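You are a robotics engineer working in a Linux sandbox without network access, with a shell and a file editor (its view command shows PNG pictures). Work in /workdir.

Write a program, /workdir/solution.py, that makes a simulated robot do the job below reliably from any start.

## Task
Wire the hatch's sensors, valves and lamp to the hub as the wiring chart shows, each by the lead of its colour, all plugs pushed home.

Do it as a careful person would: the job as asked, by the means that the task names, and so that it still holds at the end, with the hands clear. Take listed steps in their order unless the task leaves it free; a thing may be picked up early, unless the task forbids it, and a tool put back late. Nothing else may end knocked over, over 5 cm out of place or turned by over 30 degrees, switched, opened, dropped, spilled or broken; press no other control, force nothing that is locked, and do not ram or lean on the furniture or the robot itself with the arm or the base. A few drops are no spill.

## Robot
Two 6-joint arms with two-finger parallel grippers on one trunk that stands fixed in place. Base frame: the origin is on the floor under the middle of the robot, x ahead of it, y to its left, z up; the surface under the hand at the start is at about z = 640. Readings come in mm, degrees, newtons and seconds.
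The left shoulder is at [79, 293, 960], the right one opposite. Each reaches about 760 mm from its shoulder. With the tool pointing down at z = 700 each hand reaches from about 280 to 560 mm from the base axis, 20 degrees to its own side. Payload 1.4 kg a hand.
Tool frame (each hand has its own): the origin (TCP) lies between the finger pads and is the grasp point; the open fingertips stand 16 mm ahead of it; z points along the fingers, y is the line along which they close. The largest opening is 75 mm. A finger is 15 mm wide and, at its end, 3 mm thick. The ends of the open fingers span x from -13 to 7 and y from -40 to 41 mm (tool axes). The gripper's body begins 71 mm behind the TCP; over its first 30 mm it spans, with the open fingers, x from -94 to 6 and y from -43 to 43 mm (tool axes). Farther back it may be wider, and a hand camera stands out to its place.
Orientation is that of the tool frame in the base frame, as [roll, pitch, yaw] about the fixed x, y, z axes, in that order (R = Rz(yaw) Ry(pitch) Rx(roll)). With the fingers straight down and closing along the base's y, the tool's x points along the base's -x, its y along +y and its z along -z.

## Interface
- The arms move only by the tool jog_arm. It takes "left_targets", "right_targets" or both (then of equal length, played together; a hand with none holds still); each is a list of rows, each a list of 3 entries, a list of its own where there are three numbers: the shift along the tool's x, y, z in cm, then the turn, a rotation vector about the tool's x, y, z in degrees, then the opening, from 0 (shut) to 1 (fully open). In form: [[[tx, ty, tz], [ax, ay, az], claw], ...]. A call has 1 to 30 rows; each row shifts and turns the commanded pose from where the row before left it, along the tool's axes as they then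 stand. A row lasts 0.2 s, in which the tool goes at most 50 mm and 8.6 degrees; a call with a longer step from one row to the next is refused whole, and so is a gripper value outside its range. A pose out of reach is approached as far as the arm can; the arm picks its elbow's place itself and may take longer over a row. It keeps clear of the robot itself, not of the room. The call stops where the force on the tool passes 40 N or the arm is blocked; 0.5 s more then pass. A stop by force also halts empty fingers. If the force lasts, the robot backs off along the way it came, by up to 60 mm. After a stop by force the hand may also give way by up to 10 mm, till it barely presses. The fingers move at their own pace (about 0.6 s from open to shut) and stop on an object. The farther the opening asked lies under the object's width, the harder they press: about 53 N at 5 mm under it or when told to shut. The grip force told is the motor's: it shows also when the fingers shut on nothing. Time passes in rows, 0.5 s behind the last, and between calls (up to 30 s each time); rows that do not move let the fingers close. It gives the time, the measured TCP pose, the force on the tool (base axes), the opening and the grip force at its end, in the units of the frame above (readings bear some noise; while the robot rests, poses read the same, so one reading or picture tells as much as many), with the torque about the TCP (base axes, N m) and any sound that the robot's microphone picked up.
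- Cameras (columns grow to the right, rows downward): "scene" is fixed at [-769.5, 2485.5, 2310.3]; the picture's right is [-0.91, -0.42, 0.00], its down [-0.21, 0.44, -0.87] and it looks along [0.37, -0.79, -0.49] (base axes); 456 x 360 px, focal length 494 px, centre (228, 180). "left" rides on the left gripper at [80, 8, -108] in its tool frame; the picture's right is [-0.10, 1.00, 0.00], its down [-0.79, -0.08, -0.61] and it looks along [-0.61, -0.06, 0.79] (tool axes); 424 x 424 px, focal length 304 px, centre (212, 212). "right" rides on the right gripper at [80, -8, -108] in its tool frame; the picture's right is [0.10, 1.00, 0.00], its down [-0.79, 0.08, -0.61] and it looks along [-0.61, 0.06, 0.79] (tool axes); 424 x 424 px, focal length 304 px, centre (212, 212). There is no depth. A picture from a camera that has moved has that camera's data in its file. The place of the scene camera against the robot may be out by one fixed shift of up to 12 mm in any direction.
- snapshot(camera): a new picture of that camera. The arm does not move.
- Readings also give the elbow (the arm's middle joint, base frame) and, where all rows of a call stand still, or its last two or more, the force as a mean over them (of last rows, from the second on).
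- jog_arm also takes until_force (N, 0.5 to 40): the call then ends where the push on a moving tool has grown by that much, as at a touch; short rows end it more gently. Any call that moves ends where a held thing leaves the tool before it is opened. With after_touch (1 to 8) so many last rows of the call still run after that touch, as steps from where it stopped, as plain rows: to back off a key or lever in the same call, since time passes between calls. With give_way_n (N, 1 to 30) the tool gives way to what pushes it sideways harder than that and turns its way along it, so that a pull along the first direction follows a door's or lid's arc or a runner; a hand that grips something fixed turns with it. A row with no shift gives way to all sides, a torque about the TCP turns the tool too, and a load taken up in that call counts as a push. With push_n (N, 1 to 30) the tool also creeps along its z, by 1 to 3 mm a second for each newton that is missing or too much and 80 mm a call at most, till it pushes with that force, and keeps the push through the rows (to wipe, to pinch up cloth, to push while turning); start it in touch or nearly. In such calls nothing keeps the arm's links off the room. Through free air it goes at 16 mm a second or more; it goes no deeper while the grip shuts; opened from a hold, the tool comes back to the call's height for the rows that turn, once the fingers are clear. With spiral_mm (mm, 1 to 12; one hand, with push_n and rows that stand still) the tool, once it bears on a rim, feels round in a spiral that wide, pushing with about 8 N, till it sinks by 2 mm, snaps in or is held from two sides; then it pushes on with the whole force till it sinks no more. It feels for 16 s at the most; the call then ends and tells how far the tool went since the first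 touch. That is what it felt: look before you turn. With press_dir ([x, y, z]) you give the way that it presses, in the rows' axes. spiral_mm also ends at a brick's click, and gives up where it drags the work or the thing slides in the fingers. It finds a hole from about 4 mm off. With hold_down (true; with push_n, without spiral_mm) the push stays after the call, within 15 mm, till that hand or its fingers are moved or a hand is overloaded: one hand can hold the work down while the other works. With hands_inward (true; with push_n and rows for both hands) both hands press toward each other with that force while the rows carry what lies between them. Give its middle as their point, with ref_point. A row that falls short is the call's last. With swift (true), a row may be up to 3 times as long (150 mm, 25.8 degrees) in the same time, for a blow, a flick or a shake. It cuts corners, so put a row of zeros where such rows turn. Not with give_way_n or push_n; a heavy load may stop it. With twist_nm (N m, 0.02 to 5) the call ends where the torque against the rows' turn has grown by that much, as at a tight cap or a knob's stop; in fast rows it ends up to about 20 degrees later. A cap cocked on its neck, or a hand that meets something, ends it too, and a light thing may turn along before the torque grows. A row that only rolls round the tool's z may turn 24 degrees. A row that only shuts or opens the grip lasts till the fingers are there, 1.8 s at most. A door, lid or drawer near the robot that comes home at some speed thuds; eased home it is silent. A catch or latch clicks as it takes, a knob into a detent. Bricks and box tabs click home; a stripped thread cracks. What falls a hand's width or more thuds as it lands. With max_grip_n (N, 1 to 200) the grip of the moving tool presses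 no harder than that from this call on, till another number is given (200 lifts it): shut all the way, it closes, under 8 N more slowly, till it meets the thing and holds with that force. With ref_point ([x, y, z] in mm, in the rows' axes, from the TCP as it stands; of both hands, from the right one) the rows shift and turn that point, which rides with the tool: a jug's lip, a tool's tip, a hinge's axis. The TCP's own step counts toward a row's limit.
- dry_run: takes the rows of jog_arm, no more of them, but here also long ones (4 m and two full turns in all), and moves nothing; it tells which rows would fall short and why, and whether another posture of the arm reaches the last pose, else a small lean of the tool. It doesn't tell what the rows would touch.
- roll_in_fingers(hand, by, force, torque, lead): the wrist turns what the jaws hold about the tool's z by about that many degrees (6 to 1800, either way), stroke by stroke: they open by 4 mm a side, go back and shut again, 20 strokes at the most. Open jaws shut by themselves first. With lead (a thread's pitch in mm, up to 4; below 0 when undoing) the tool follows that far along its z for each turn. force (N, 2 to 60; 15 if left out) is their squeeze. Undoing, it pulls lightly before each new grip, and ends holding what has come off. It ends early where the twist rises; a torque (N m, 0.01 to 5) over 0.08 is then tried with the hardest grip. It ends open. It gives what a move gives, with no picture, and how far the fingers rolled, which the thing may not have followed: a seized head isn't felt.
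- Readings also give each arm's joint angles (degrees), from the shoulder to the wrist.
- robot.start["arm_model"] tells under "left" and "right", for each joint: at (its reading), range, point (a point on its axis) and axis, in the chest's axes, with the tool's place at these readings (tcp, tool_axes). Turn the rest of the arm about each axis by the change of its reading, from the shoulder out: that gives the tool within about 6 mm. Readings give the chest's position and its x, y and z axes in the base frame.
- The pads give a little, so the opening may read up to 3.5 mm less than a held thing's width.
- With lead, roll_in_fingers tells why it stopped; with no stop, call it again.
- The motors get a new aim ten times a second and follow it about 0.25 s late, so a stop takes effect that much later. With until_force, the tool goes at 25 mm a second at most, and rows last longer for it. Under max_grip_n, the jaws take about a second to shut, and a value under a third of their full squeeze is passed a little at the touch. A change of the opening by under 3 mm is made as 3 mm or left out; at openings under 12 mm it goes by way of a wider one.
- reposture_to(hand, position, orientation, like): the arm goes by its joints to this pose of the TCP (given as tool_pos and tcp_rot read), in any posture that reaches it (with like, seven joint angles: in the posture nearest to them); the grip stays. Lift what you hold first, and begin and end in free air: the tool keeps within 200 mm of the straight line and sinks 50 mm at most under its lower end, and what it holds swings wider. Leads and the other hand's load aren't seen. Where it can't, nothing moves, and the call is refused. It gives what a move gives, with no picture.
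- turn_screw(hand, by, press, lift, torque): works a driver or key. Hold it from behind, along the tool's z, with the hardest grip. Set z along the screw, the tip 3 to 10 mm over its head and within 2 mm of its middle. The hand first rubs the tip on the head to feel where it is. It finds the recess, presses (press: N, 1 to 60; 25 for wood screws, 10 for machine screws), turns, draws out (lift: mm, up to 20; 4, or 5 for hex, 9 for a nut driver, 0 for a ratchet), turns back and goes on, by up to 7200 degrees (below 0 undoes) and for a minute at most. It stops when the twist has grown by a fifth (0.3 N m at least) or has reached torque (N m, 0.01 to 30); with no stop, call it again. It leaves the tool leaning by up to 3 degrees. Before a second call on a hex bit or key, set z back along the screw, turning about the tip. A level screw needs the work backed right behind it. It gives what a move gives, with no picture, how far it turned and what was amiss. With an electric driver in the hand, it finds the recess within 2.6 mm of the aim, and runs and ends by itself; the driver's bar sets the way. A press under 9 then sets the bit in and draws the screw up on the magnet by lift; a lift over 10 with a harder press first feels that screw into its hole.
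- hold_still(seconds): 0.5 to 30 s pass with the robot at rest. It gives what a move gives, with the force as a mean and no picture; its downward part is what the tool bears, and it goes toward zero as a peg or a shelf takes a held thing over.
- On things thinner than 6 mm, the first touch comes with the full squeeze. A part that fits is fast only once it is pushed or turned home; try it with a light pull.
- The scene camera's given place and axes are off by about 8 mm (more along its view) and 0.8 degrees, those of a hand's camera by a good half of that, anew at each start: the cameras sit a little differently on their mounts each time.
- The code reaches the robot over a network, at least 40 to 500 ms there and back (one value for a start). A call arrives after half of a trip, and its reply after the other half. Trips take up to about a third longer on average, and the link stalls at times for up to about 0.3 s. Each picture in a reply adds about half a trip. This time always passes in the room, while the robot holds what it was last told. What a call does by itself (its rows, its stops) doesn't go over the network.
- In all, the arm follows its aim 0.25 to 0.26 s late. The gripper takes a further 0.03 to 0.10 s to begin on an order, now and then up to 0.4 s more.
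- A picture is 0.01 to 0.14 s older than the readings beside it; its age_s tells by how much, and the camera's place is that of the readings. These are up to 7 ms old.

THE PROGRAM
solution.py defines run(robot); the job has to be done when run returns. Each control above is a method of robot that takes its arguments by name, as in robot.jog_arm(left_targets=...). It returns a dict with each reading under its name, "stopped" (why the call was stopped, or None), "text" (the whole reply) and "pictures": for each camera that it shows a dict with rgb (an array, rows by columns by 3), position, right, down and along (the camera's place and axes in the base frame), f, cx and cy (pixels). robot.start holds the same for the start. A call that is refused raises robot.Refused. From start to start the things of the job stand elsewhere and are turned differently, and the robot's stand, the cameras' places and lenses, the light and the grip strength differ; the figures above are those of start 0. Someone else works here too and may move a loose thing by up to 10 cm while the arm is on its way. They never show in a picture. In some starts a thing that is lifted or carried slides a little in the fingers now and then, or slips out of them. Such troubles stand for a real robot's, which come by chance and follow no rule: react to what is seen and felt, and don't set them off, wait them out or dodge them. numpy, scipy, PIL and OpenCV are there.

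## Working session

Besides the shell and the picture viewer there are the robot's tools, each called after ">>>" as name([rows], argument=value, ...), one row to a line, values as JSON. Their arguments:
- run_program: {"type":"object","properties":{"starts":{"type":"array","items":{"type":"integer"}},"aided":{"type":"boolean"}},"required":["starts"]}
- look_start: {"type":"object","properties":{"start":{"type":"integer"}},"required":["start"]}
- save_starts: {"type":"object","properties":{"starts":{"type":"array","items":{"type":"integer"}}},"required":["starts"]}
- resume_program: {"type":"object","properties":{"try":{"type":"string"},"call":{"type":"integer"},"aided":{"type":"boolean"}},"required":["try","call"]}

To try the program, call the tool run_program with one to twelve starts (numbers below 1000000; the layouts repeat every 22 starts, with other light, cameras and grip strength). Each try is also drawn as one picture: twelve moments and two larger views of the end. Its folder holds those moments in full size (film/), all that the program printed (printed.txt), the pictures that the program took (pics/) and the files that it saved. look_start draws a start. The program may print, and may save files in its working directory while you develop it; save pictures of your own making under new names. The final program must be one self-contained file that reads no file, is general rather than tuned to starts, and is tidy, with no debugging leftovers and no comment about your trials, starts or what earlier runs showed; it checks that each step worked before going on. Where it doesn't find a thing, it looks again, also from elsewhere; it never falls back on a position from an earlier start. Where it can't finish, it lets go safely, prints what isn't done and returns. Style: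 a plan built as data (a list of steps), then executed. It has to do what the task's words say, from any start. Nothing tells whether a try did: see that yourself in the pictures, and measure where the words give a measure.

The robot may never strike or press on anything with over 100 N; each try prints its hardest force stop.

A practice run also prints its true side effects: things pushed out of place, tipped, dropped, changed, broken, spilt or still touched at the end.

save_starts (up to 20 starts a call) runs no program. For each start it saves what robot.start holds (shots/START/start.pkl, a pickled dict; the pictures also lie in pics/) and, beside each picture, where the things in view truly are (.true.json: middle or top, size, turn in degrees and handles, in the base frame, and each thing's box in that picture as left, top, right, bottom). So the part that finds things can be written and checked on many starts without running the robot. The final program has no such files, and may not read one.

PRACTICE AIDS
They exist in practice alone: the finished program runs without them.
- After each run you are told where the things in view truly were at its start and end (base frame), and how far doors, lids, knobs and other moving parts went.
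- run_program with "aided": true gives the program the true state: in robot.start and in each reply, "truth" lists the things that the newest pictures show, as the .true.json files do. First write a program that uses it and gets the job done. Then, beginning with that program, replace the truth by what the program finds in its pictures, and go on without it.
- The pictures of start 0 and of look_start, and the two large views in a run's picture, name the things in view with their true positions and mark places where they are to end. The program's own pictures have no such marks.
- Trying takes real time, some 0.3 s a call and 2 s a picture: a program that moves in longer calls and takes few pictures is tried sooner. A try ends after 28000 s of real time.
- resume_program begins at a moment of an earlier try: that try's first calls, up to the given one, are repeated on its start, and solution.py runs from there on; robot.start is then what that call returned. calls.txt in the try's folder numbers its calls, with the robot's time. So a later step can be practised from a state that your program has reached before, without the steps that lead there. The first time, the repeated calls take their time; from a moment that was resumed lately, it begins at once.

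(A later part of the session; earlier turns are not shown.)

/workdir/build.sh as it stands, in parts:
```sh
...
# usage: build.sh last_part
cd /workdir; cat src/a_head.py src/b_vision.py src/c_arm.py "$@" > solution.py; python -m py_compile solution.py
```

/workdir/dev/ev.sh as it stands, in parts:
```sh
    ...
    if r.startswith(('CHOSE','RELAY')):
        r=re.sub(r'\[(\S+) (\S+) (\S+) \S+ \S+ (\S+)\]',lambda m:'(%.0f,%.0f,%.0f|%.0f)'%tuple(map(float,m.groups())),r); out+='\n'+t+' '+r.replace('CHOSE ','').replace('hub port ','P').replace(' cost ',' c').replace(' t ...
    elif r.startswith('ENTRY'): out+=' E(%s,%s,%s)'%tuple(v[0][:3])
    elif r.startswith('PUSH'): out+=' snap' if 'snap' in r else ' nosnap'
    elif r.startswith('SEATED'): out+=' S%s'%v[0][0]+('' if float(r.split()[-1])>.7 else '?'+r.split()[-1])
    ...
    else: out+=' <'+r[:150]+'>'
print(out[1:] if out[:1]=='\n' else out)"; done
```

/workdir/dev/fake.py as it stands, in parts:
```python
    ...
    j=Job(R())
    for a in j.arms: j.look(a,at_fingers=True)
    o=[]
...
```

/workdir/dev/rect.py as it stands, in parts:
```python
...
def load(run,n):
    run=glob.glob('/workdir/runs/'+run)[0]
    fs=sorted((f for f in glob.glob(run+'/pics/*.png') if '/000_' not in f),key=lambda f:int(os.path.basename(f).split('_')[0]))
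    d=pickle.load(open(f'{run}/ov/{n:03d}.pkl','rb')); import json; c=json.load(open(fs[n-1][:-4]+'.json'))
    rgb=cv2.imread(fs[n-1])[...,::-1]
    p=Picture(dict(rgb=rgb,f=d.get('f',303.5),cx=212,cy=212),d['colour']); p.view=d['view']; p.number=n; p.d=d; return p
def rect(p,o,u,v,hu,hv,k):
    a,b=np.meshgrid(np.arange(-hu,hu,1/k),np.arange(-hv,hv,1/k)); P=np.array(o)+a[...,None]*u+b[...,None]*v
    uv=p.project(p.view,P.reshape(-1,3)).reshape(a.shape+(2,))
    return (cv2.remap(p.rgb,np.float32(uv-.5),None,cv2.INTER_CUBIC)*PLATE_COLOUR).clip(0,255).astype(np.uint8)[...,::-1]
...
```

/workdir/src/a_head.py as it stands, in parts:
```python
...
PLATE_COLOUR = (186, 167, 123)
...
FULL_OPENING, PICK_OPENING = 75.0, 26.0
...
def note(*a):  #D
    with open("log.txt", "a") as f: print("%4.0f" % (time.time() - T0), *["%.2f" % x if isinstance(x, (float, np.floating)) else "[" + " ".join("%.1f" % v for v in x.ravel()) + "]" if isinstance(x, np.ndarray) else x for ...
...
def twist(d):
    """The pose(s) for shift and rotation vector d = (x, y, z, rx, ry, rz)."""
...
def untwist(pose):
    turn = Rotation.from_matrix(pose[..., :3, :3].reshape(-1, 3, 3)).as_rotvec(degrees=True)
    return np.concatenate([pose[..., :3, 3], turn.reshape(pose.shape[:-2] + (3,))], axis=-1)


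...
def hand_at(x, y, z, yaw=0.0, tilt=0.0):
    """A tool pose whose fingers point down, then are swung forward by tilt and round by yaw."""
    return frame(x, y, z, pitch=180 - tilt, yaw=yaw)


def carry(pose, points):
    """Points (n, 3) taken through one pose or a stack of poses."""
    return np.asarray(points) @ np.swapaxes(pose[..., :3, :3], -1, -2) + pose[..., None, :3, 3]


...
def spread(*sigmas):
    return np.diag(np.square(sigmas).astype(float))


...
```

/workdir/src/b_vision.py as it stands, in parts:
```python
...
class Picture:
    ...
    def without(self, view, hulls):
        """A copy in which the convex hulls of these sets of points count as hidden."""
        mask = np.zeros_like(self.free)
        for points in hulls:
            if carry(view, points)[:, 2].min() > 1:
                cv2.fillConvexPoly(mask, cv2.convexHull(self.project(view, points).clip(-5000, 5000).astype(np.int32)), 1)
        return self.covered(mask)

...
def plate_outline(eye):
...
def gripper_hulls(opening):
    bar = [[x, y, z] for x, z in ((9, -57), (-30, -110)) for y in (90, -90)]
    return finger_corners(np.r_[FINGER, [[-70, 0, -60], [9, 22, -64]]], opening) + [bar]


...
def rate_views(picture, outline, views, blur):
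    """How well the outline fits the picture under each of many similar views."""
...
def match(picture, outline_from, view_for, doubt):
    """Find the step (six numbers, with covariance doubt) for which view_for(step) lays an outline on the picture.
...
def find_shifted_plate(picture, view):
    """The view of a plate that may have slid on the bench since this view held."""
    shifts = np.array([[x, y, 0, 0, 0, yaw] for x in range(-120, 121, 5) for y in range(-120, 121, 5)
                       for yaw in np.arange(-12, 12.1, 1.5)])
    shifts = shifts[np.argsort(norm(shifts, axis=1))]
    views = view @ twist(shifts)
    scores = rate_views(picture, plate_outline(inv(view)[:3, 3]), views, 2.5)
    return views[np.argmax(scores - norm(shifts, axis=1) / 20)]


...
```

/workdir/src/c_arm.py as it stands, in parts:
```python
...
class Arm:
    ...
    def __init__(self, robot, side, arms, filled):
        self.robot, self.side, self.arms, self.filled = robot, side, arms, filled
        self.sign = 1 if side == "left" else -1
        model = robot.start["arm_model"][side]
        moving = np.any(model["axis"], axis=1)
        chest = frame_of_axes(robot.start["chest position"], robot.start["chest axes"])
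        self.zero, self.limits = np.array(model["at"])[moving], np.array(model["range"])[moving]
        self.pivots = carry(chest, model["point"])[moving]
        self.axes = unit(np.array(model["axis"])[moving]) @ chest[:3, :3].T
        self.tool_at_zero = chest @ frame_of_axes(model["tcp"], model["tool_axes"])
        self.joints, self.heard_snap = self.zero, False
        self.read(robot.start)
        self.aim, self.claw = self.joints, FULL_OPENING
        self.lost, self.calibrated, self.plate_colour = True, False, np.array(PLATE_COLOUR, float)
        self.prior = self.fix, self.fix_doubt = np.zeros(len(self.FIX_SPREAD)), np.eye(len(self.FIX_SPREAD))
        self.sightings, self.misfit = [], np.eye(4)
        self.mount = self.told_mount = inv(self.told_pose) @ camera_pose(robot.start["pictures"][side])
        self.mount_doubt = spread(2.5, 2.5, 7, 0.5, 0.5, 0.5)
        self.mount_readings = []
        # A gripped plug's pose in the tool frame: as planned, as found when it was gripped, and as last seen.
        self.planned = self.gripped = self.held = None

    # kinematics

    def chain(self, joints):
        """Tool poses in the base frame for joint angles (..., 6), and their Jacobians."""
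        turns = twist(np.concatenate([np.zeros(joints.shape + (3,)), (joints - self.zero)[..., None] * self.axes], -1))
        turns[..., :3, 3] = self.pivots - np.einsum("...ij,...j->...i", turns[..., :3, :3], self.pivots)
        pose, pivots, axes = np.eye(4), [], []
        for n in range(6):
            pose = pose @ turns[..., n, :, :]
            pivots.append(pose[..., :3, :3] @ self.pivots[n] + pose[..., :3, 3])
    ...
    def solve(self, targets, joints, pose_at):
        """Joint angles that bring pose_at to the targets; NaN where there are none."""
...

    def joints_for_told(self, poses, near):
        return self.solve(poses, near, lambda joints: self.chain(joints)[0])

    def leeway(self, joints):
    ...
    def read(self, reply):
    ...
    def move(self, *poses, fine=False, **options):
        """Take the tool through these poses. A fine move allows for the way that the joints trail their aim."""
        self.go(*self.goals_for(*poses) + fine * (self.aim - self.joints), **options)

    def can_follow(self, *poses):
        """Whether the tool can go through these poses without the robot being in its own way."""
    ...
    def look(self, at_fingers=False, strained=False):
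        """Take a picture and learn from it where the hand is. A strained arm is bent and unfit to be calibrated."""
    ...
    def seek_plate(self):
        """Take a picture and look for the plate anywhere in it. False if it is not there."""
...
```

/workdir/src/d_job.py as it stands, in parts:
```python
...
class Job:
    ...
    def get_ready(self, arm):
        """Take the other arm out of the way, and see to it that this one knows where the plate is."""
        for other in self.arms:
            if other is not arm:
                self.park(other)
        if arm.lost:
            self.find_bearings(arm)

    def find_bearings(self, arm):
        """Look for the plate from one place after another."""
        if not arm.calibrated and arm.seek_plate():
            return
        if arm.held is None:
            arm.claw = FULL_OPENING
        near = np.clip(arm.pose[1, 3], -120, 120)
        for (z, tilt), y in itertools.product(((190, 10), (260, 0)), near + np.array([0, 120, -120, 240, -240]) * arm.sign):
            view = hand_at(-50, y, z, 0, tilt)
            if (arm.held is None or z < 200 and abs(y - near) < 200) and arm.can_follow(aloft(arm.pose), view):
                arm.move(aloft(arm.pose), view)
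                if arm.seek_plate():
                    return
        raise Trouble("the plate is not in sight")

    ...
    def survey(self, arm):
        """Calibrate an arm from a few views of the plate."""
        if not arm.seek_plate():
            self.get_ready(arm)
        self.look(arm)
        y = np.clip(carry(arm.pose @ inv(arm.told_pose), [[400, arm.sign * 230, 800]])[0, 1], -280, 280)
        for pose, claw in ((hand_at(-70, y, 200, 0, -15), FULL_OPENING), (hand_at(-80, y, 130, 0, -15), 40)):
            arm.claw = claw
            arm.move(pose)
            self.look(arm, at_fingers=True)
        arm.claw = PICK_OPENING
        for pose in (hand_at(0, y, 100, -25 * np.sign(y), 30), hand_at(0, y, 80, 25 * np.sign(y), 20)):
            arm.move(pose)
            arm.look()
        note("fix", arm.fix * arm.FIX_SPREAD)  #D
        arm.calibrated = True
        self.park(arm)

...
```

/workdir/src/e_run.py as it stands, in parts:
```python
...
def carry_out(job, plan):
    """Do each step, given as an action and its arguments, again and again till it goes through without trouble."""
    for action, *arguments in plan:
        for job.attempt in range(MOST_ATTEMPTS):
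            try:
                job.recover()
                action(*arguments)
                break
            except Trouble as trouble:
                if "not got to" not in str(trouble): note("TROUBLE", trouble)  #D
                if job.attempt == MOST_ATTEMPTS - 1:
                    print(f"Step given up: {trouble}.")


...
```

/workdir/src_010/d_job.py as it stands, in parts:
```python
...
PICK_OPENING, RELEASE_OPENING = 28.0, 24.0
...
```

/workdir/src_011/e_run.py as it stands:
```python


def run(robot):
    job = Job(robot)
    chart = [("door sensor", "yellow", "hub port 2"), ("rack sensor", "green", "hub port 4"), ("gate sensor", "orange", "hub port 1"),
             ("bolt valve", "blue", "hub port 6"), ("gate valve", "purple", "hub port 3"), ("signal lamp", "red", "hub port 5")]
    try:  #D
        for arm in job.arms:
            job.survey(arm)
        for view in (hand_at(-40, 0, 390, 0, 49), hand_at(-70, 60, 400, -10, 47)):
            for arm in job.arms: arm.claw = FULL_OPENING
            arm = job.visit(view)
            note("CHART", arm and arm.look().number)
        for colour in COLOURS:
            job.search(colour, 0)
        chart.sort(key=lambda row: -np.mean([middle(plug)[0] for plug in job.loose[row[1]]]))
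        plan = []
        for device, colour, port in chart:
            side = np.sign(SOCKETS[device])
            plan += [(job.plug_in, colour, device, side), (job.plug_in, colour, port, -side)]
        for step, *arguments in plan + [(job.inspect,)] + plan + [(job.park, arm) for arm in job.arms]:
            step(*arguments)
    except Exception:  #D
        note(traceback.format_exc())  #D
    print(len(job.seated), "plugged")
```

```bash
cd /workdir && python3 - <<'E'
def sub(s,a,b):
    assert s.count(a)==1,(s.count(a),a); return s.replace(a,b)
def between(s,a,b,new):
    i=s.index(a); j=s.index(b,i) if b else len(s); return s[:i]+new+s[j:]
s=open('src/c_arm.py').read()
s=between(s,"        self.lost, self.calibrated, self.plate_colour","        self.mount = self.told_mount","""        self.plate_colour = np.array(PLATE_COLOUR, float)
        self.forget_calibration()
""")
s=sub(s,'''    # kinematics
''','''    def forget_calibration(self):
        self.lost, self.calibrated = True, False
        self.prior = self.fix, self.fix_doubt = np.zeros(len(self.FIX_SPREAD)), np.eye(len(self.FIX_SPREAD))
        self.sightings, self.misfit = [], np.eye(4)

    # kinematics
''')
s=sub(s,'''    def joints_for_told(self, poses, near):
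        return self.solve(poses, near, lambda joints: self.chain(joints)[0])
''','''    def joints_for_told(self, pose, near):
        joints = self.solve(pose, near, lambda joints: self.chain(joints)[0])
        return near if np.isnan(joints).any() else joints
''')
open('src/c_arm.py','w').write(s)
s=open('src/d_job.py').read()
s=between(s,'''        if not arm.seek_plate():
            self.get_ready(arm)''','''        note("fix"''','''        arm.forget_calibration()
        if not arm.seek_plate():
            self.get_ready(arm)
        self.look(arm)
        y = np.clip(carry(arm.pose @ inv(arm.told_pose), [[400, arm.sign * 230, 800]])[0, 1], -280, 280)
        for view, claw in ((hand_at(-70, y, 200, 0, -15), FULL_OPENING),
                           (hand_at(-80, y, 130, 0, -15), 40),
                           (hand_at(0, y, 100, -25 * np.sign(y), 30), PICK_OPENING),
                           (hand_at(0, y, 80, 25 * np.sign(y), 20), PICK_OPENING)):
            if arm.can_follow(view):
                arm.claw = claw
                arm.move(view)
                self.look(arm, at_fingers=claw > PICK_OPENING)
''')
s=sub(s,'''        if not arm.calibrated and arm.seek_plate():
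            return
''','')
open('src/d_job.py','w').write(s)
s=open('src/e_run.py').read()
s=sub(s,'''            except Trouble as trouble:
''','''            except (Trouble, ValueError, cv2.error) as trouble:
                if not isinstance(trouble, Trouble): note(traceback.format_exc())  #D
''')
open('src/e_run.py','w').write(s)
s=open('dev/fake.py').read()
s=sub(s,"for a in j.arms: j.look(a,at_fingers=True)","for a in j.arms: assert a.seek_plate(); j.look(a)")
open('dev/fake.py','w').write(s)
E
./build.sh src/d_job.py src/e_run.py; rm -f /tmp/fk/log.txt; python3 dev/fake.py 3 9 13 | cut -c1-250; grep " pic " /tmp/fk/log.txt | head -4
cat > /tmp/a.py <<'E'
exec(open('/workdir/dev/rect.py').read()); import re
rng=np.random.default_rng(1); bad=n=0
for run in ('011_start3','011_start15','011_start6'):
    L=open(f'/workdir/runs/{run}/log.txt').read()
    ns=[int(m.group(2)) for m in re.finditer(r' at \[\S+ \S+ (\S+) .*\n(?:.*mount.*\n)?.* pic (\d+)',L) if 180<float(m.group(1))<300]
    for k in ns[:2]+ns[-3:]:
        p=load(run,k); c=p.without(inv(p.d['mount']),gripper_hulls(p.d['opening']))
        for _ in range(3):
            S=twist(rng.uniform(-1,1,6)*[100,100,2,.3,.3,10]); t=time.time(); v=find_shifted_plate(c,p.view@inv(S)); t=time.time()-t
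            m=p.d['mount']; g=inv(m@v); f=match(c,plate_outline,lambda s:inv(g@twist(s)@m),spread(3,3,3,.5,.5,.8)); e=untwist(m@p.view@g@twist(f.step)); n+=1
            if np.abs(e).max()>1.5: bad+=1; print(run,k,untwist(S)[[0,1,5]],e,round(f.share,2),f.count)
print(bad,n,t)
E
python3 /tmp/a.py
```

```text
3 | green? | red?
9 | green? | orange>port 1 r U t0 [  36 -305  -90]>[ -10 -269  -75] 0.4s
13 | green? | green? | red?
   1   pic 1 left step [0.1 0.2 0.0 0.0 -0.0 0.0] share 0.95 n 242
   1   pic 2 left step [0.1 0.1 0.1 0.0 -0.0 0.0] share 0.95 n 242
   3   pic 3 right step [0.1 0.0 -0.1 0.0 -0.0 0.0] share 0.95 n 354
   3   pic 4 right step [0.0 0.0 0.0 0.0 0.0 -0.0] share 0.95 n 354
011_start3 7 [92.3 45.0  9.4] [ 0.3 34.3  0.1  0.1 -0.1  0.0] 0.87 174
011_start3 41 [-92.1   5.7   7.1] [ 1.1  1.6  1.7  0.2 -0.5  0.2] 0.96 145
011_start3 41 [ 18.6 -48.0   5.1] [ 1.0  1.5  1.6  0.2 -0.4  0.2] 0.96 145
011_start3 97 [ 66.3 -87.5  -3.7] [ 1.7  0.3  1.3 -0.0 -0.5  0.1] 0.85 136
011_start6 43 [-93.2 -62.6   9.0] [ 0.5  2.1  1.9  0.3 -0.4  0.3] 0.99 152
011_start6 43 [-69.1   2.1  -7.3] [ 0.3  1.9  1.6  0.3 -0.3  0.3] 0.99 152
011_start6 43 [-90.8 -65.0   9.1] [ 0.8  1.4  1.5  0.2 -0.4  0.2] 0.99 152
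011_start6 96 [-14.1  37.0  -8.4] [ 1.0  2.0  2.1  0.2 -0.6  0.3] 0.9 154
011_start6 96 [-56.7 -17.1  -9.6] [ 1.1  1.4  1.6  0.1 -0.5  0.2] 0.9 154
9 45 0.9940090179443359
```

```bash
cd /workdir && python3 - <<'E'
s=open('src/b_vision.py').read()
a='''    views = view @ twist(shifts)
    scores = rate_views(picture, plate_outline(inv(view)[:3, 3]), views, 2.5)
    return views[np.argmax(scores - norm(shifts, axis=1) / 20)]
'''
assert a in s
s=s.replace(a,'''    for _ in range(2):
        views = view @ twist(shifts)
        scores = rate_views(picture, plate_outline(inv(view)[:3, 3]), views, 2.5)
        view = views[np.argmax(scores - norm(shifts, axis=1) / 50)]
    return view
''')
open('src/b_vision.py','w').write(s)
s=open('dev/ev.sh').read()
s=s.replace("out+=' snap' if 'snap' in r else ' nosnap'","out+=' %.0f/%.0f'%(-float(v[0][0]),float(v[0][2]))+('*' if 'snap' in r else '')")
s=s.replace("out+='\\n'+t+' '+","out=re.sub(r'\\n[^\\n]* t-?\\d+( (True|False) \\S+)?\\Z','',out) if '-a' not in sys.argv else out; out+='\\n'+t+' '+")
s=s.replace("print(out[1:]","out=re.sub(r'( dry)+',' dry',out); out=re.sub(r'( <[^>]*>(?: <[^>]*>)?)\\1+',r'\\1+',out).replace('NOTE ','')\nprint(out[1:]")
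open('dev/ev.sh','w').write(s)
E
python3 /tmp/a.py | awk 'NR==1 || /^[0-9]+ 45/'; ./build.sh src/d_job.py src/e_run.py; dev/ev.sh 011_start0 | head -5
```

```text
011_start3 41 [-92.1   5.7   7.1] [ 1.1  1.6  1.7  0.2 -0.5  0.2] 0.96 145
8 45 2.217381000518799
== 011_start0
 <CHART 11> <CHART 12>
44 orange gate sensor left (35,236,6|90) t-5 E(-9.7,0.6,-1.1) E(-7.5,-0.2,-0.2) 21/-4* S-0.5
162 orange P1 right (37,-282,6|-80) t0 E(-6.0,0.2,0.6) 26/4* S1.0
230 purple gate valve right (-1,-236,6|-89) t5 E(-7.0,0.3,-0.1) 18/-8* S1.0
```

>>> run_program(starts=[16,17,18,19,22,27,29,31,32,34,35,36], aided=true)

```text
start 16: the program ran to its end; ended at 760 s after 586 calls; force stops 0; side effects: none; picture: runs/012_start16/film.png
truly, at the start (base frame, mm): yellow lead middle [330.0, -94.0, 650.0]; yellow plug middle [347.0, 152.0, 654.0], turned 176.0 degrees; yellow plug middle [312.0, -341.0, 654.0], turned 179.0 degrees; green lead middle [227.0, -17.0, 650.0]; green plug middle [245.0, 229.0, 654.0], turned 177.0 degrees; orange lead middle [402.0, -100.0, 650.0]; orange plug middle [419.0, 146.0, 654.0], turned 176.0 degrees; orange plug middle [383.0, -346.0, 654.0], turned 179.0 degrees; blue lead middle [299.0, -22.0, 650.0]; blue plug middle [316.0, 224.0, 654.0], turned 180.0 degrees; blue plug middle [281.0, -268.0, 654.0], turned 178.0 degrees; purple lead middle [371.0, -27.0, 650.0]; purple plug middle [388.0, 219.0, 654.0], turned 176.0 degrees; purple plug middle [353.0, -273.0, 654.0], turned 179.0 degrees; red lead middle [258.0, -89.0, 650.0]; red plug middle [275.0, 157.0, 654.0], turned -5.0 degrees
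truly, at the end (base frame, mm): yellow lead middle [360.0, 79.0, 662.0]; yellow plug middle [479.0, 215.0, 682.0], turned -81.0 degrees; yellow plug middle [462.0, -18.0, 682.0], turned -93.0 degrees; green lead middle [346.0, 42.0, 666.0]; green plug middle [474.0, 151.0, 682.0], turned -90.0 degrees; orange lead middle [342.0, 46.0, 661.0]; orange plug middle [470.0, 86.0, 682.0], turned -18.0 degrees; orange plug middle [465.0, 16.0, 682.0], turned -95.0 degrees; blue lead middle [322.0, -177.0, 662.0]; blue plug middle [452.0, -153.0, 682.0], turned 84.0 degrees; blue plug middle [447.0, -224.0, 681.0], turned 90.0 degrees; purple lead middle [339.0, -141.0, 660.0]; purple plug middle [460.0, -51.0, 682.0], turned -92.0 degrees; purple plug middle [443.0, -288.0, 682.0], turned -111.0 degrees; red lead middle [342.0, -200.0, 664.0]; red plug middle [455.0, -119.0, 682.0], turned 84.0 degrees
All leads are plugged in as the chart shows.

start 17: the program ran to its end; ended at 2027 s after 4904 calls; force stops 0; side effects: none; picture: runs/012_start17/film.png
truly, at the start (base frame, mm): yellow lead middle [313.0, 51.0, 650.0]; yellow plug middle [315.0, 298.0, 654.0], turned 180.0 degrees; yellow plug middle [309.0, -195.0, 654.0], turned -178.0 degrees; green lead middle [205.0, 123.0, 650.0]; orange lead middle [385.0, 50.0, 650.0]; orange plug middle [387.0, 297.0, 654.0], turned 180.0 degrees; orange plug middle [381.0, -196.0, 654.0], turned -178.0 degrees; blue lead middle [278.0, 122.0, 650.0]; blue plug middle [280.0, 368.0, 654.0], turned -177.0 degrees; blue plug middle [274.0, -125.0, 654.0], turned -179.0 degrees; purple lead middle [349.0, 121.0, 650.0]; purple plug middle [352.0, 367.0, 654.0], turned 180.0 degrees; purple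 plug middle [346.0, -126.0, 654.0], turned -178.0 degrees; red lead middle [241.0, 52.0, 650.0]; red plug middle [243.0, 299.0, 654.0], turned -1.0 degrees; red plug middle [237.0, -195.0, 654.0], turned 180.0 degrees
truly, at the end (base frame, mm): yellow lead middle [332.0, 228.0, 661.0]; yellow plug middle [443.0, 369.0, 682.0], turned 80.0 degrees; green lead middle [204.0, 123.0, 650.0]; green plug middle [208.0, 369.0, 654.0], turned -180.0 degrees; orange lead middle [321.0, 176.0, 664.0]; blue lead middle [309.0, -32.0, 661.0]; blue plug middle [438.0, 0.0, 682.0], turned -88.0 degrees; purple lead middle [326.0, 7.0, 660.0]; purple plug middle [436.0, -135.0, 682.0], turned 107.0 degrees; red lead middle [318.0, -78.0, 664.0]; red plug middle [439.0, 34.0, 682.0], turned 87.0 degrees; red plug middle [436.0, -200.0, 682.0], turned 90.0 degrees; hatch wiring plate middle [350.0, 86.0, 686.0], turned -91.0 degrees
Step given up: the left arm stopped: out of reach.
Step given up: no hand can get at the green plug.
Step given up: no hand can get at the green plug.
Step given up: no hand can get at the green plug.
Step given up: no hand can get at the green plug.
Not plugged in: rack sensor, hub port 4.

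start 18: the program ran to its end; ended at 541 s after 416 calls; force stops 0; side effects: none; picture: runs/012_start18/film.png
truly, at the start (base frame, mm): yellow lead middle [422.0, -66.0, 650.0]; yellow plug middle [414.0, 181.0, 654.0], turned -178.0 degrees; yellow plug middle [430.0, -312.0, 654.0], turned -175.0 degrees; green lead middle [312.0, 1.0, 650.0]; green plug middle [303.0, 247.0, 654.0], turned -177.0 degrees; green plug middle [320.0, -246.0, 654.0], turned -177.0 degrees; orange lead middle [494.0, -63.0, 650.0]; orange plug middle [486.0, 183.0, 654.0], turned -178.0 degrees; orange plug middle [502.0, -310.0, 654.0], turned -175.0 degrees; blue lead middle [384.0, 3.0, 650.0]; blue plug middle [375.0, 250.0, 654.0], turned -174.0 degrees; blue plug middle [392.0, -244.0, 654.0], turned -176.0 degrees; purple lead middle [456.0, 6.0, 650.0]; purple plug middle [447.0, 252.0, 654.0], turned -178.0 degrees; purple plug middle [464.0, -241.0, 654.0], turned -175.0 degrees; red lead middle [351.0, -68.0, 650.0]
truly, at the end (base frame, mm): yellow lead middle [434.0, 111.0, 661.0]; yellow plug middle [546.0, 24.0, 682.0], turned -87.0 degrees; green lead middle [424.0, 73.0, 665.0]; green plug middle [548.0, -44.0, 682.0], turned -87.0 degrees; orange lead middle [425.0, 59.0, 663.0]; orange plug middle [542.0, 128.0, 682.0], turned 83.0 degrees; orange plug middle [545.0, 58.0, 682.0], turned -89.0 degrees; blue lead middle [423.0, -158.0, 663.0]; blue plug middle [550.0, -111.0, 682.0], turned -88.0 degrees; blue plug middle [553.0, -182.0, 681.0], turned 149.0 degrees; purple lead middle [438.0, -108.0, 660.0]; purple plug middle [547.0, -9.0, 682.0], turned -86.0 degrees; purple plug middle [555.0, -246.0, 682.0], turned 104.0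 degrees; red lead middle [434.0, -198.0, 662.0]; red plug middle [549.0, -77.0, 682.0], turned 91.0 degrees
All leads are plugged in as the chart shows.

start 19: the program ran to its end; ended at 532 s after 420 calls; force stops 0; side effects: none; picture: runs/012_start19/film.png
truly, at the start (base frame, mm): yellow lead middle [376.0, 142.0, 650.0]; yellow plug middle [371.0, 388.0, 654.0], turned -179.0 degrees; yellow plug middle [379.0, -105.0, 654.0], turned -176.0 degrees; green lead middle [267.0, 210.0, 650.0]; green plug middle [262.0, 456.0, 654.0], turned -178.0 degrees; green plug middle [270.0, -37.0, 654.0], turned -178.0 degrees; orange lead middle [448.0, 143.0, 650.0]; orange plug middle [443.0, 389.0, 654.0], turned -179.0 degrees; orange plug middle [451.0, -104.0, 654.0], turned -176.0 degrees; blue lead middle [339.0, 211.0, 650.0]; blue plug middle [334.0, 458.0, 654.0], turned -175.0 degrees; blue plug middle [342.0, -36.0, 654.0], turned -177.0 degrees; purple lead middle [411.0, 212.0, 650.0]; purple plug middle [406.0, 459.0, 654.0], turned -179.0 degrees; purple plug middle [414.0, -35.0, 654.0], turned -176.0 degrees; red lead middle [304.0, 140.0, 650.0]
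truly, at the end (base frame, mm): yellow lead middle [390.0, 319.0, 661.0]; yellow plug middle [501.0, 229.0, 682.0], turned -88.0 degrees; green lead middle [380.0, 281.0, 666.0]; green plug middle [502.0, 161.0, 682.0], turned -88.0 degrees; orange lead middle [380.0, 266.0, 664.0]; orange plug middle [500.0, 263.0, 682.0], turned -90.0 degrees; blue lead middle [375.0, 55.0, 661.0]; blue plug middle [503.0, 94.0, 682.0], turned -88.0 degrees; blue plug middle [504.0, 23.0, 682.0], turned 100.0 degrees; purple lead middle [390.0, 98.0, 661.0]; purple plug middle [501.0, 196.0, 682.0], turned -87.0 degrees; purple plug middle [505.0, -41.0, 682.0], turned -103.0 degrees; red lead middle [384.0, 13.0, 664.0]; red plug middle [502.0, 127.0, 682.0], turned 90.0 degrees; red plug middle [506.0, -106.0, 682.0], turned 91.0 degrees; hatch wiring plate middle [412.0, 177.0, 686.0], turned -89.0 degrees
All leads are plugged in as the chart shows.

start 22: the program ran to its end; ended at 636 s after 446 calls; force stops 0; side effects: none; picture: runs/012_start22/film.png
truly, at the start (base frame, mm): yellow lead middle [384.0, -71.0, 650.0]; yellow plug middle [385.0, 176.0, 654.0], turned -180.0 degrees; yellow plug middle [383.0, -318.0, 654.0], turned -177.0 degrees; green lead middle [277.0, 0.0, 650.0]; green plug middle [277.0, 246.0, 654.0], turned -179.0 degrees; orange lead middle [456.0, -71.0, 650.0]; orange plug middle [457.0, 176.0, 654.0], turned -180.0 degrees; orange plug middle [455.0, -318.0, 654.0], turned -177.0 degrees; blue lead middle [349.0, -1.0, 650.0]; blue plug middle [349.0, 246.0, 654.0], turned -176.0 degrees; blue plug middle [347.0, -247.0, 654.0], turned -178.0 degrees; purple lead middle [421.0, -1.0, 650.0]; purple plug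 middle [421.0, 246.0, 654.0], turned -180.0 degrees; purple plug middle [419.0, -248.0, 654.0], turned -177.0 degrees; red lead middle [313.0, -71.0, 650.0]; red plug middle [313.0, 176.0, 654.0], turned -1.0 degrees
truly, at the end (base frame, mm): yellow lead middle [403.0, 105.0, 661.0]; yellow plug middle [511.0, 15.0, 682.0], turned -89.0 degrees; green lead middle [392.0, 68.0, 665.0]; green plug middle [511.0, -53.0, 682.0], turned -93.0 degrees; orange lead middle [389.0, 58.0, 663.0]; orange plug middle [511.0, 119.0, 682.0], turned -73.0 degrees; orange plug middle [511.0, 49.0, 682.0], turned -91.0 degrees; blue lead middle [382.0, -161.0, 663.0]; blue plug middle [511.0, -121.0, 682.0], turned -88.0 degrees; blue plug middle [510.0, -191.0, 682.0], turned -95.0 degrees; purple lead middle [398.0, -115.0, 661.0]; purple plug middle [511.0, -19.0, 682.0], turned -89.0 degrees; purple plug middle [510.0, -256.0, 682.0], turned -99.0 degrees; red lead middle [392.0, -194.0, 663.0]; red plug middle [511.0, -87.0, 682.0], turned 91.0 degrees; red plug middle [510.0, -321.0, 682.0], turned 91.0 degrees
All leads are plugged in as the chart shows.

start 27: the program ran to its end; ended at 628 s after 404 calls; force stops 0; side effects: none; picture: runs/012_start27/film.png
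truly, at the start (base frame, mm): yellow lead middle [414.0, -219.0, 650.0]; yellow plug middle [420.0, 27.0, 654.0], turned 179.0 degrees; yellow plug middle [406.0, -466.0, 654.0], turned -179.0 degrees; green lead middle [308.0, -146.0, 650.0]; green plug middle [314.0, 100.0, 654.0], turned 179.0 degrees; green plug middle [300.0, -393.0, 654.0], turned 180.0 degrees; orange lead middle [486.0, -221.0, 650.0]; orange plug middle [492.0, 25.0, 654.0], turned 179.0 degrees; orange plug middle [478.0, -468.0, 654.0], turned -179.0 degrees; blue lead middle [380.0, -148.0, 650.0]; blue plug middle [386.0, 98.0, 654.0], turned -178.0 degrees; blue plug middle [372.0, -395.0, 654.0], turned -179.0 degrees; purple lead middle [451.0, -150.0, 650.0]; purple plug middle [458.0, 96.0, 654.0], turned 179.0 degrees; purple plug middle [444.0, -397.0, 654.0], turned -179.0 degrees; red lead middle [342.0, -217.0, 650.0]
truly, at the end (base frame, mm): yellow lead middle [434.0, -42.0, 661.0]; yellow plug middle [548.0, 97.0, 682.0], turned -77.0 degrees; yellow plug middle [542.0, -137.0, 682.0], turned -91.0 degrees; green lead middle [424.0, -79.0, 665.0]; green plug middle [547.0, 32.0, 682.0], turned -77.0 degrees; green plug middle [540.0, -204.0, 682.0], turned -95.0 degrees; orange lead middle [423.0, -93.0, 663.0]; orange plug middle [545.0, -33.0, 682.0], turned -39.0 degrees; orange plug middle [543.0, -103.0, 682.0], turned -93.0 degrees; blue lead middle [409.0, -305.0, 663.0]; blue plug middle [539.0, -273.0, 682.0], turned -91.0 degrees; purple lead middle [427.0, -261.0, 660.0]; purple plug middle [541.0, -170.0, 682.0], turned -90.0 degrees; purple plug middle [535.0, -407.0, 682.0], turned -110.0 degrees; red lead middle [417.0, -353.0, 662.0]; red plug middle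 [540.0, -239.0, 682.0], turned 88.0 degrees
All leads are plugged in as the chart shows.

start 29: the program ran to its end; ended at 674 s after 415 calls; force stops 0; side effects: none; picture: runs/012_start29/film.png
truly, at the start (base frame, mm): yellow lead middle [398.0, 12.0, 650.0]; yellow plug middle [381.0, 258.0, 654.0], turned -176.0 degrees; yellow plug middle [413.0, -234.0, 654.0], turned -174.0 degrees; green lead middle [285.0, 75.0, 650.0]; green plug middle [269.0, 321.0, 654.0], turned -175.0 degrees; green plug middle [301.0, -171.0, 654.0], turned -175.0 degrees; orange lead middle [470.0, 17.0, 650.0]; orange plug middle [453.0, 263.0, 654.0], turned -176.0 degrees; orange plug middle [485.0, -229.0, 654.0], turned -174.0 degrees; blue lead middle [357.0, 80.0, 650.0]; blue plug middle [341.0, 326.0, 654.0], turned -173.0 degrees; blue plug middle [373.0, -167.0, 654.0], turned -174.0 degrees; purple lead middle [429.0, 84.0, 650.0]; purple plug middle [413.0, 331.0, 654.0], turned -176.0 degrees; purple plug middle [445.0, -162.0, 654.0], turned -173.0 degrees; red lead middle [326.0, 8.0, 650.0]
truly, at the end (base frame, mm): yellow lead middle [402.0, 191.0, 661.0]; yellow plug middle [518.0, 106.0, 682.0], turned -85.0 degrees; green lead middle [395.0, 151.0, 665.0]; green plug middle [522.0, 38.0, 681.0], turned -92.0 degrees; orange lead middle [390.0, 149.0, 662.0]; orange plug middle [516.0, 140.0, 682.0], turned 98.0 degrees; blue lead middle [402.0, -83.0, 664.0]; blue plug middle [527.0, -30.0, 682.0], turned 92.0 degrees; blue plug middle [532.0, -99.0, 682.0], turned 95.0 degrees; purple lead middle [415.0, -30.0, 660.0]; purple plug middle [520.0, 73.0, 682.0], turned -84.0 degrees; purple plug middle [536.0, -164.0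, 682.0], turned -126.0 degrees; red lead middle [413.0, -117.0, 662.0]; red plug middle [525.0, 4.0, 682.0], turned -88.0 degrees; red plug middle [540.0, -229.0, 682.0], turned -89.0 degrees
All leads are plugged in as the chart shows.

start 31: the program ran to its end; ended at 518 s after 387 calls; force stops 0; side effects: none; picture: runs/012_start31/film.png
truly, at the start (base frame, mm): yellow lead middle [399.0, 81.0, 650.0]; yellow plug middle [383.0, 327.0, 654.0], turned -176.0 degrees; yellow plug middle [414.0, -166.0, 654.0], turned -174.0 degrees; green lead middle [287.0, 144.0, 650.0]; green plug middle [271.0, 390.0, 654.0], turned -176.0 degrees; green plug middle [302.0, -103.0, 654.0], turned -175.0 degrees; orange lead middle [471.0, 85.0, 650.0]; orange plug middle [455.0, 331.0, 654.0], turned -176.0 degrees; orange plug middle [486.0, -161.0, 654.0], turned -174.0 degrees; blue lead middle [359.0, 148.0, 650.0]; blue plug middle [343.0, 394.0, 654.0], turned -173.0 degrees; blue plug middle [374.0, -98.0, 654.0], turned -174.0 degrees; purple lead middle [431.0, 153.0, 650.0]; purple plug middle [415.0, 399.0, 654.0], turned -176.0 degrees; purple plug middle [446.0, -94.0, 654.0], turned -174.0 degrees; red lead middle [327.0, 76.0, 650.0]
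truly, at the end (base frame, mm): yellow lead middle [404.0, 260.0, 661.0]; yellow plug middle [520.0, 174.0, 682.0], turned -86.0 degrees; green lead middle [397.0, 219.0, 665.0]; green plug middle [524.0, 106.0, 682.0], turned -87.0 degrees; orange lead middle [397.0, 207.0, 663.0]; orange plug middle [518.0, 208.0, 682.0], turned -88.0 degrees; blue lead middle [402.0, -5.0, 661.0]; blue plug middle [528.0, 38.0, 682.0], turned -85.0 degrees; blue plug middle [533.0, -32.0, 682.0], turned -98.0 degrees; purple lead middle [416.0, 39.0, 661.0]; purple plug middle [522.0, 140.0, 682.0], turned -85.0 degrees; purple plug middle [537.0, -96.0, 682.0], turned -91.0 degrees; red lead middle [414.0, -50.0, 664.0]; red plug middle [526.0, 72.0, 682.0], turned 93.0 degrees; red plug middle [541.0, -161.0, 682.0], turned 94.0 degrees; hatch wiring plate middle [434.0, 118.0, 686.0], turned -86.0 degrees
All leads are plugged in as the chart shows.

start 32: the program ran to its end; ended at 672 s after 434 calls; force stops 0; side effects: none; picture: runs/012_start32/film.png
truly, at the start (base frame, mm): yellow lead middle [411.0, -54.0, 650.0]; yellow plug middle [407.0, 193.0, 654.0], turned -179.0 degrees; yellow plug middle [413.0, -301.0, 654.0], turned -176.0 degrees; green lead middle [302.0, 14.0, 650.0]; green plug middle [298.0, 261.0, 654.0], turned -178.0 degrees; orange lead middle [483.0, -53.0, 650.0]; orange plug middle [479.0, 194.0, 654.0], turned -179.0 degrees; orange plug middle [485.0, -300.0, 654.0], turned -176.0 degrees; blue lead middle [374.0, 15.0, 650.0]; blue plug middle [370.0, 262.0, 654.0], turned -175.0 degrees; blue plug middle [376.0, -231.0, 654.0], turned -177.0 degrees; purple lead middle [446.0, 17.0, 650.0]; purple plug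 middle [442.0, 263.0, 654.0], turned -179.0 degrees; purple plug middle [448.0, -230.0, 654.0], turned -176.0 degrees; red lead middle [339.0, -55.0, 650.0]; red plug middle [334.0, 192.0, 654.0], turned 0.0 degrees
truly, at the end (base frame, mm): yellow lead middle [425.0, 123.0, 661.0]; yellow plug middle [536.0, 33.0, 682.0], turned -88.0 degrees; green lead middle [415.0, 85.0, 665.0]; green plug middle [533.0, 202.0, 682.0], turned -82.0 degrees; green plug middle [537.0, -34.0, 682.0], turned -90.0 degrees; orange lead middle [415.0, 72.0, 663.0]; orange plug middle [534.0, 138.0, 682.0], turned -76.0 degrees; orange plug middle [535.0, 67.0, 682.0], turned -91.0 degrees; blue lead middle [409.0, -144.0, 663.0]; blue plug middle [538.0, -102.0, 681.0], turned -86.0 degrees; blue plug middle [539.0, -173.0, 682.0], turned -92.0 degrees; purple lead middle [426.0, -96.0, 660.0]; purple plug middle [536.0, 0.0, 682.0], turned -88.0 degrees; purple plug middle [540.0, -237.0, 682.0], turned -98.0 degrees; red lead middle [420.0, -187.0, 662.0]; red plug middle [537.0, -68.0, 682.0], turned 90.0 degrees
All leads are plugged in as the chart shows.

start 34: the program ran to its end; ended at 641 s after 424 calls; force stops 0; side effects: none; picture: runs/012_start34/film.png
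truly, at the start (base frame, mm): yellow lead middle [416.0, -139.0, 650.0]; yellow plug middle [418.0, 107.0, 654.0], turned 180.0 degrees; yellow plug middle [413.0, -386.0, 654.0], turned -178.0 degrees; green lead middle [309.0, -68.0, 650.0]; green plug middle [311.0, 178.0, 654.0], turned -180.0 degrees; green plug middle [305.0, -315.0, 654.0], turned -179.0 degrees; orange lead middle [488.0, -140.0, 650.0]; orange plug middle [490.0, 107.0, 654.0], turned 180.0 degrees; orange plug middle [485.0, -387.0, 654.0], turned -178.0 degrees; blue lead middle [381.0, -69.0, 650.0]; blue plug middle [383.0, 178.0, 654.0], turned -177.0 degrees; blue plug middle [377.0, -316.0, 654.0], turned -178.0 degrees; purple lead middle [453.0, -70.0, 650.0]; purple plug middle [455.0, 177.0, 654.0], turned 180.0 degrees; purple plug middle [449.0, -317.0, 654.0], turned -178.0 degrees; red lead middle [344.0, -139.0, 650.0]
truly, at the end (base frame, mm): yellow lead middle [432.0, 41.0, 661.0]; yellow plug middle [546.0, 179.0, 682.0], turned -52.0 degrees; yellow plug middle [543.0, -55.0, 682.0], turned -91.0 degrees; green lead middle [423.0, -1.0, 666.0]; green plug middle [545.0, 114.0, 682.0], turned -91.0 degrees; green plug middle [542.0, -122.0, 682.0], turned -94.0 degrees; orange lead middle [422.0, -14.0, 664.0]; orange plug middle [544.0, 49.0, 682.0], turned -87.0 degrees; orange plug middle [543.0, -21.0, 682.0], turned -92.0 degrees; blue lead middle [416.0, -210.0, 661.0]; blue plug middle [542.0, -191.0, 682.0], turned -92.0 degrees; blue plug middle [541.0, -261.0, 681.0], turned 101.0 degrees; purple lead middle [432.0, -179.0, 660.0]; purple plug middle [543.0, -89.0, 682.0], turned -90.0 degrees; red lead middle [421.0, -265.0, 663.0]; red plug middle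 [542.0, -157.0, 682.0], turned 88.0 degrees
All leads are plugged in as the chart shows.

start 35: the program ran to its end; ended at 604 s after 507 calls; force stops 0; side effects: none; picture: runs/012_start35/film.png
truly, at the start (base frame, mm): yellow lead middle [319.0, -14.0, 650.0]; yellow plug middle [325.0, 233.0, 654.0], turned 179.0 degrees; yellow plug middle [312.0, -261.0, 654.0], turned -179.0 degrees; green lead middle [213.0, 59.0, 650.0]; orange lead middle [391.0, -16.0, 650.0]; orange plug middle [397.0, 231.0, 654.0], turned 179.0 degrees; orange plug middle [384.0, -263.0, 654.0], turned -179.0 degrees; blue lead middle [285.0, 57.0, 650.0]; blue plug middle [291.0, 304.0, 654.0], turned -178.0 degrees; blue plug middle [278.0, -190.0, 654.0], turned -179.0 degrees; purple lead middle [357.0, 55.0, 650.0]; purple plug middle [363.0, 302.0, 654.0], turned 179.0 degrees; purple plug middle [350.0, -192.0, 654.0], turned -179.0 degrees; red lead middle [247.0, -12.0, 650.0]; hatch wiring plate middle [357.0, 20.0, 686.0], turned -91.0 degrees
truly, at the end (base frame, mm): yellow lead middle [341.0, 163.0, 661.0]; yellow plug middle [448.0, 68.0, 682.0], turned -90.0 degrees; green lead middle [330.0, 122.0, 665.0]; green plug middle [446.0, 0.0, 682.0], turned 90.0 degrees; orange lead middle [328.0, 112.0, 663.0]; orange plug middle [451.0, 173.0, 682.0], turned -84.0 degrees; orange plug middle [449.0, 102.0, 682.0], turned -93.0 degrees; blue lead middle [314.0, -104.0, 663.0]; blue plug middle [444.0, -67.0, 682.0], turned -89.0 degrees; blue plug middle [442.0, -138.0, 682.0], turned 99.0 degrees; purple lead middle [333.0, -56.0, 660.0]; purple plug middle [447.0, 35.0, 682.0], turned -90.0 degrees; purple plug middle [441.0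, -202.0, 682.0], turned 151.0 degrees; red lead middle [323.0, -142.0, 662.0]; red plug middle [445.0, -33.0, 682.0], turned 88.0 degrees; red plug middle [439.0, -267.0, 681.0], turned 91.0 degrees
All leads are plugged in as the chart shows.

start 36: the program ran to its end; ended at 832 s after 601 calls; force stops 0; side effects: none; picture: runs/012_start36/film.png
truly, at the start (base frame, mm): yellow lead middle [332.0, -173.0, 650.0]; yellow plug middle [350.0, 73.0, 654.0], turned 176.0 degrees; yellow plug middle [313.0, -419.0, 654.0], turned 178.0 degrees; green lead middle [229.0, -95.0, 650.0]; green plug middle [247.0, 151.0, 654.0], turned 177.0 degrees; orange lead middle [403.0, -178.0, 650.0]; orange plug middle [421.0, 68.0, 654.0], turned 176.0 degrees; orange plug middle [384.0, -424.0, 654.0], turned 178.0 degrees; blue lead middle [301.0, -100.0, 650.0]; blue plug middle [319.0, 146.0, 654.0], turned 179.0 degrees; blue plug middle [282.0, -346.0, 654.0], turned 178.0 degrees; purple lead middle [373.0, -106.0, 650.0]; purple plug middle [391.0, 140.0, 654.0], turned 176.0 degrees; purple plug middle [354.0, -352.0, 654.0], turned 178.0 degrees; red lead middle [260.0, -167.0, 650.0]; red plug middle [278.0, 79.0, 654.0], turned -5.0 degrees
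truly, at the end (base frame, mm): yellow lead middle [360.0, 4.0, 662.0]; yellow plug middle [482.0, 137.0, 682.0], turned -92.0 degrees; yellow plug middle [464.0, -97.0, 682.0], turned -93.0 degrees; green lead middle [310.0, -76.0, 660.0]; green plug middle [477.0, 72.0, 682.0], turned -73.0 degrees; green plug middle [206.0, -296.0, 654.0], turned 157.0 degrees; orange lead middle [346.0, -44.0, 663.0]; orange plug middle [472.0, 7.0, 682.0], turned -70.0 degrees; orange plug middle [467.0, -63.0, 682.0], turned -96.0 degrees; blue lead middle [323.0, -259.0, 663.0]; purple lead middle [344.0, -214.0, 661.0]; purple plug middle [462.0, -130.0, 682.0], turned -93.0 degrees; red lead middle [330.0, -295.0, 663.0]; red plug middle [456.0, -198.0, 682.0], turned 88.0 degrees; red plug middle [439.0, -431.0, 682.0], turned 86.0 degrees; hatch wiring plate middle [371.0, -141.0, 686.0], turned -94.0 degrees
Step given up: the right arm stopped: out of reach.
Step given up: the right arm stopped: out of reach.
Step given up: the right arm stopped: out of reach.
Step given up: the right arm stopped: out of reach.
Not plugged in: hub port 4.
```

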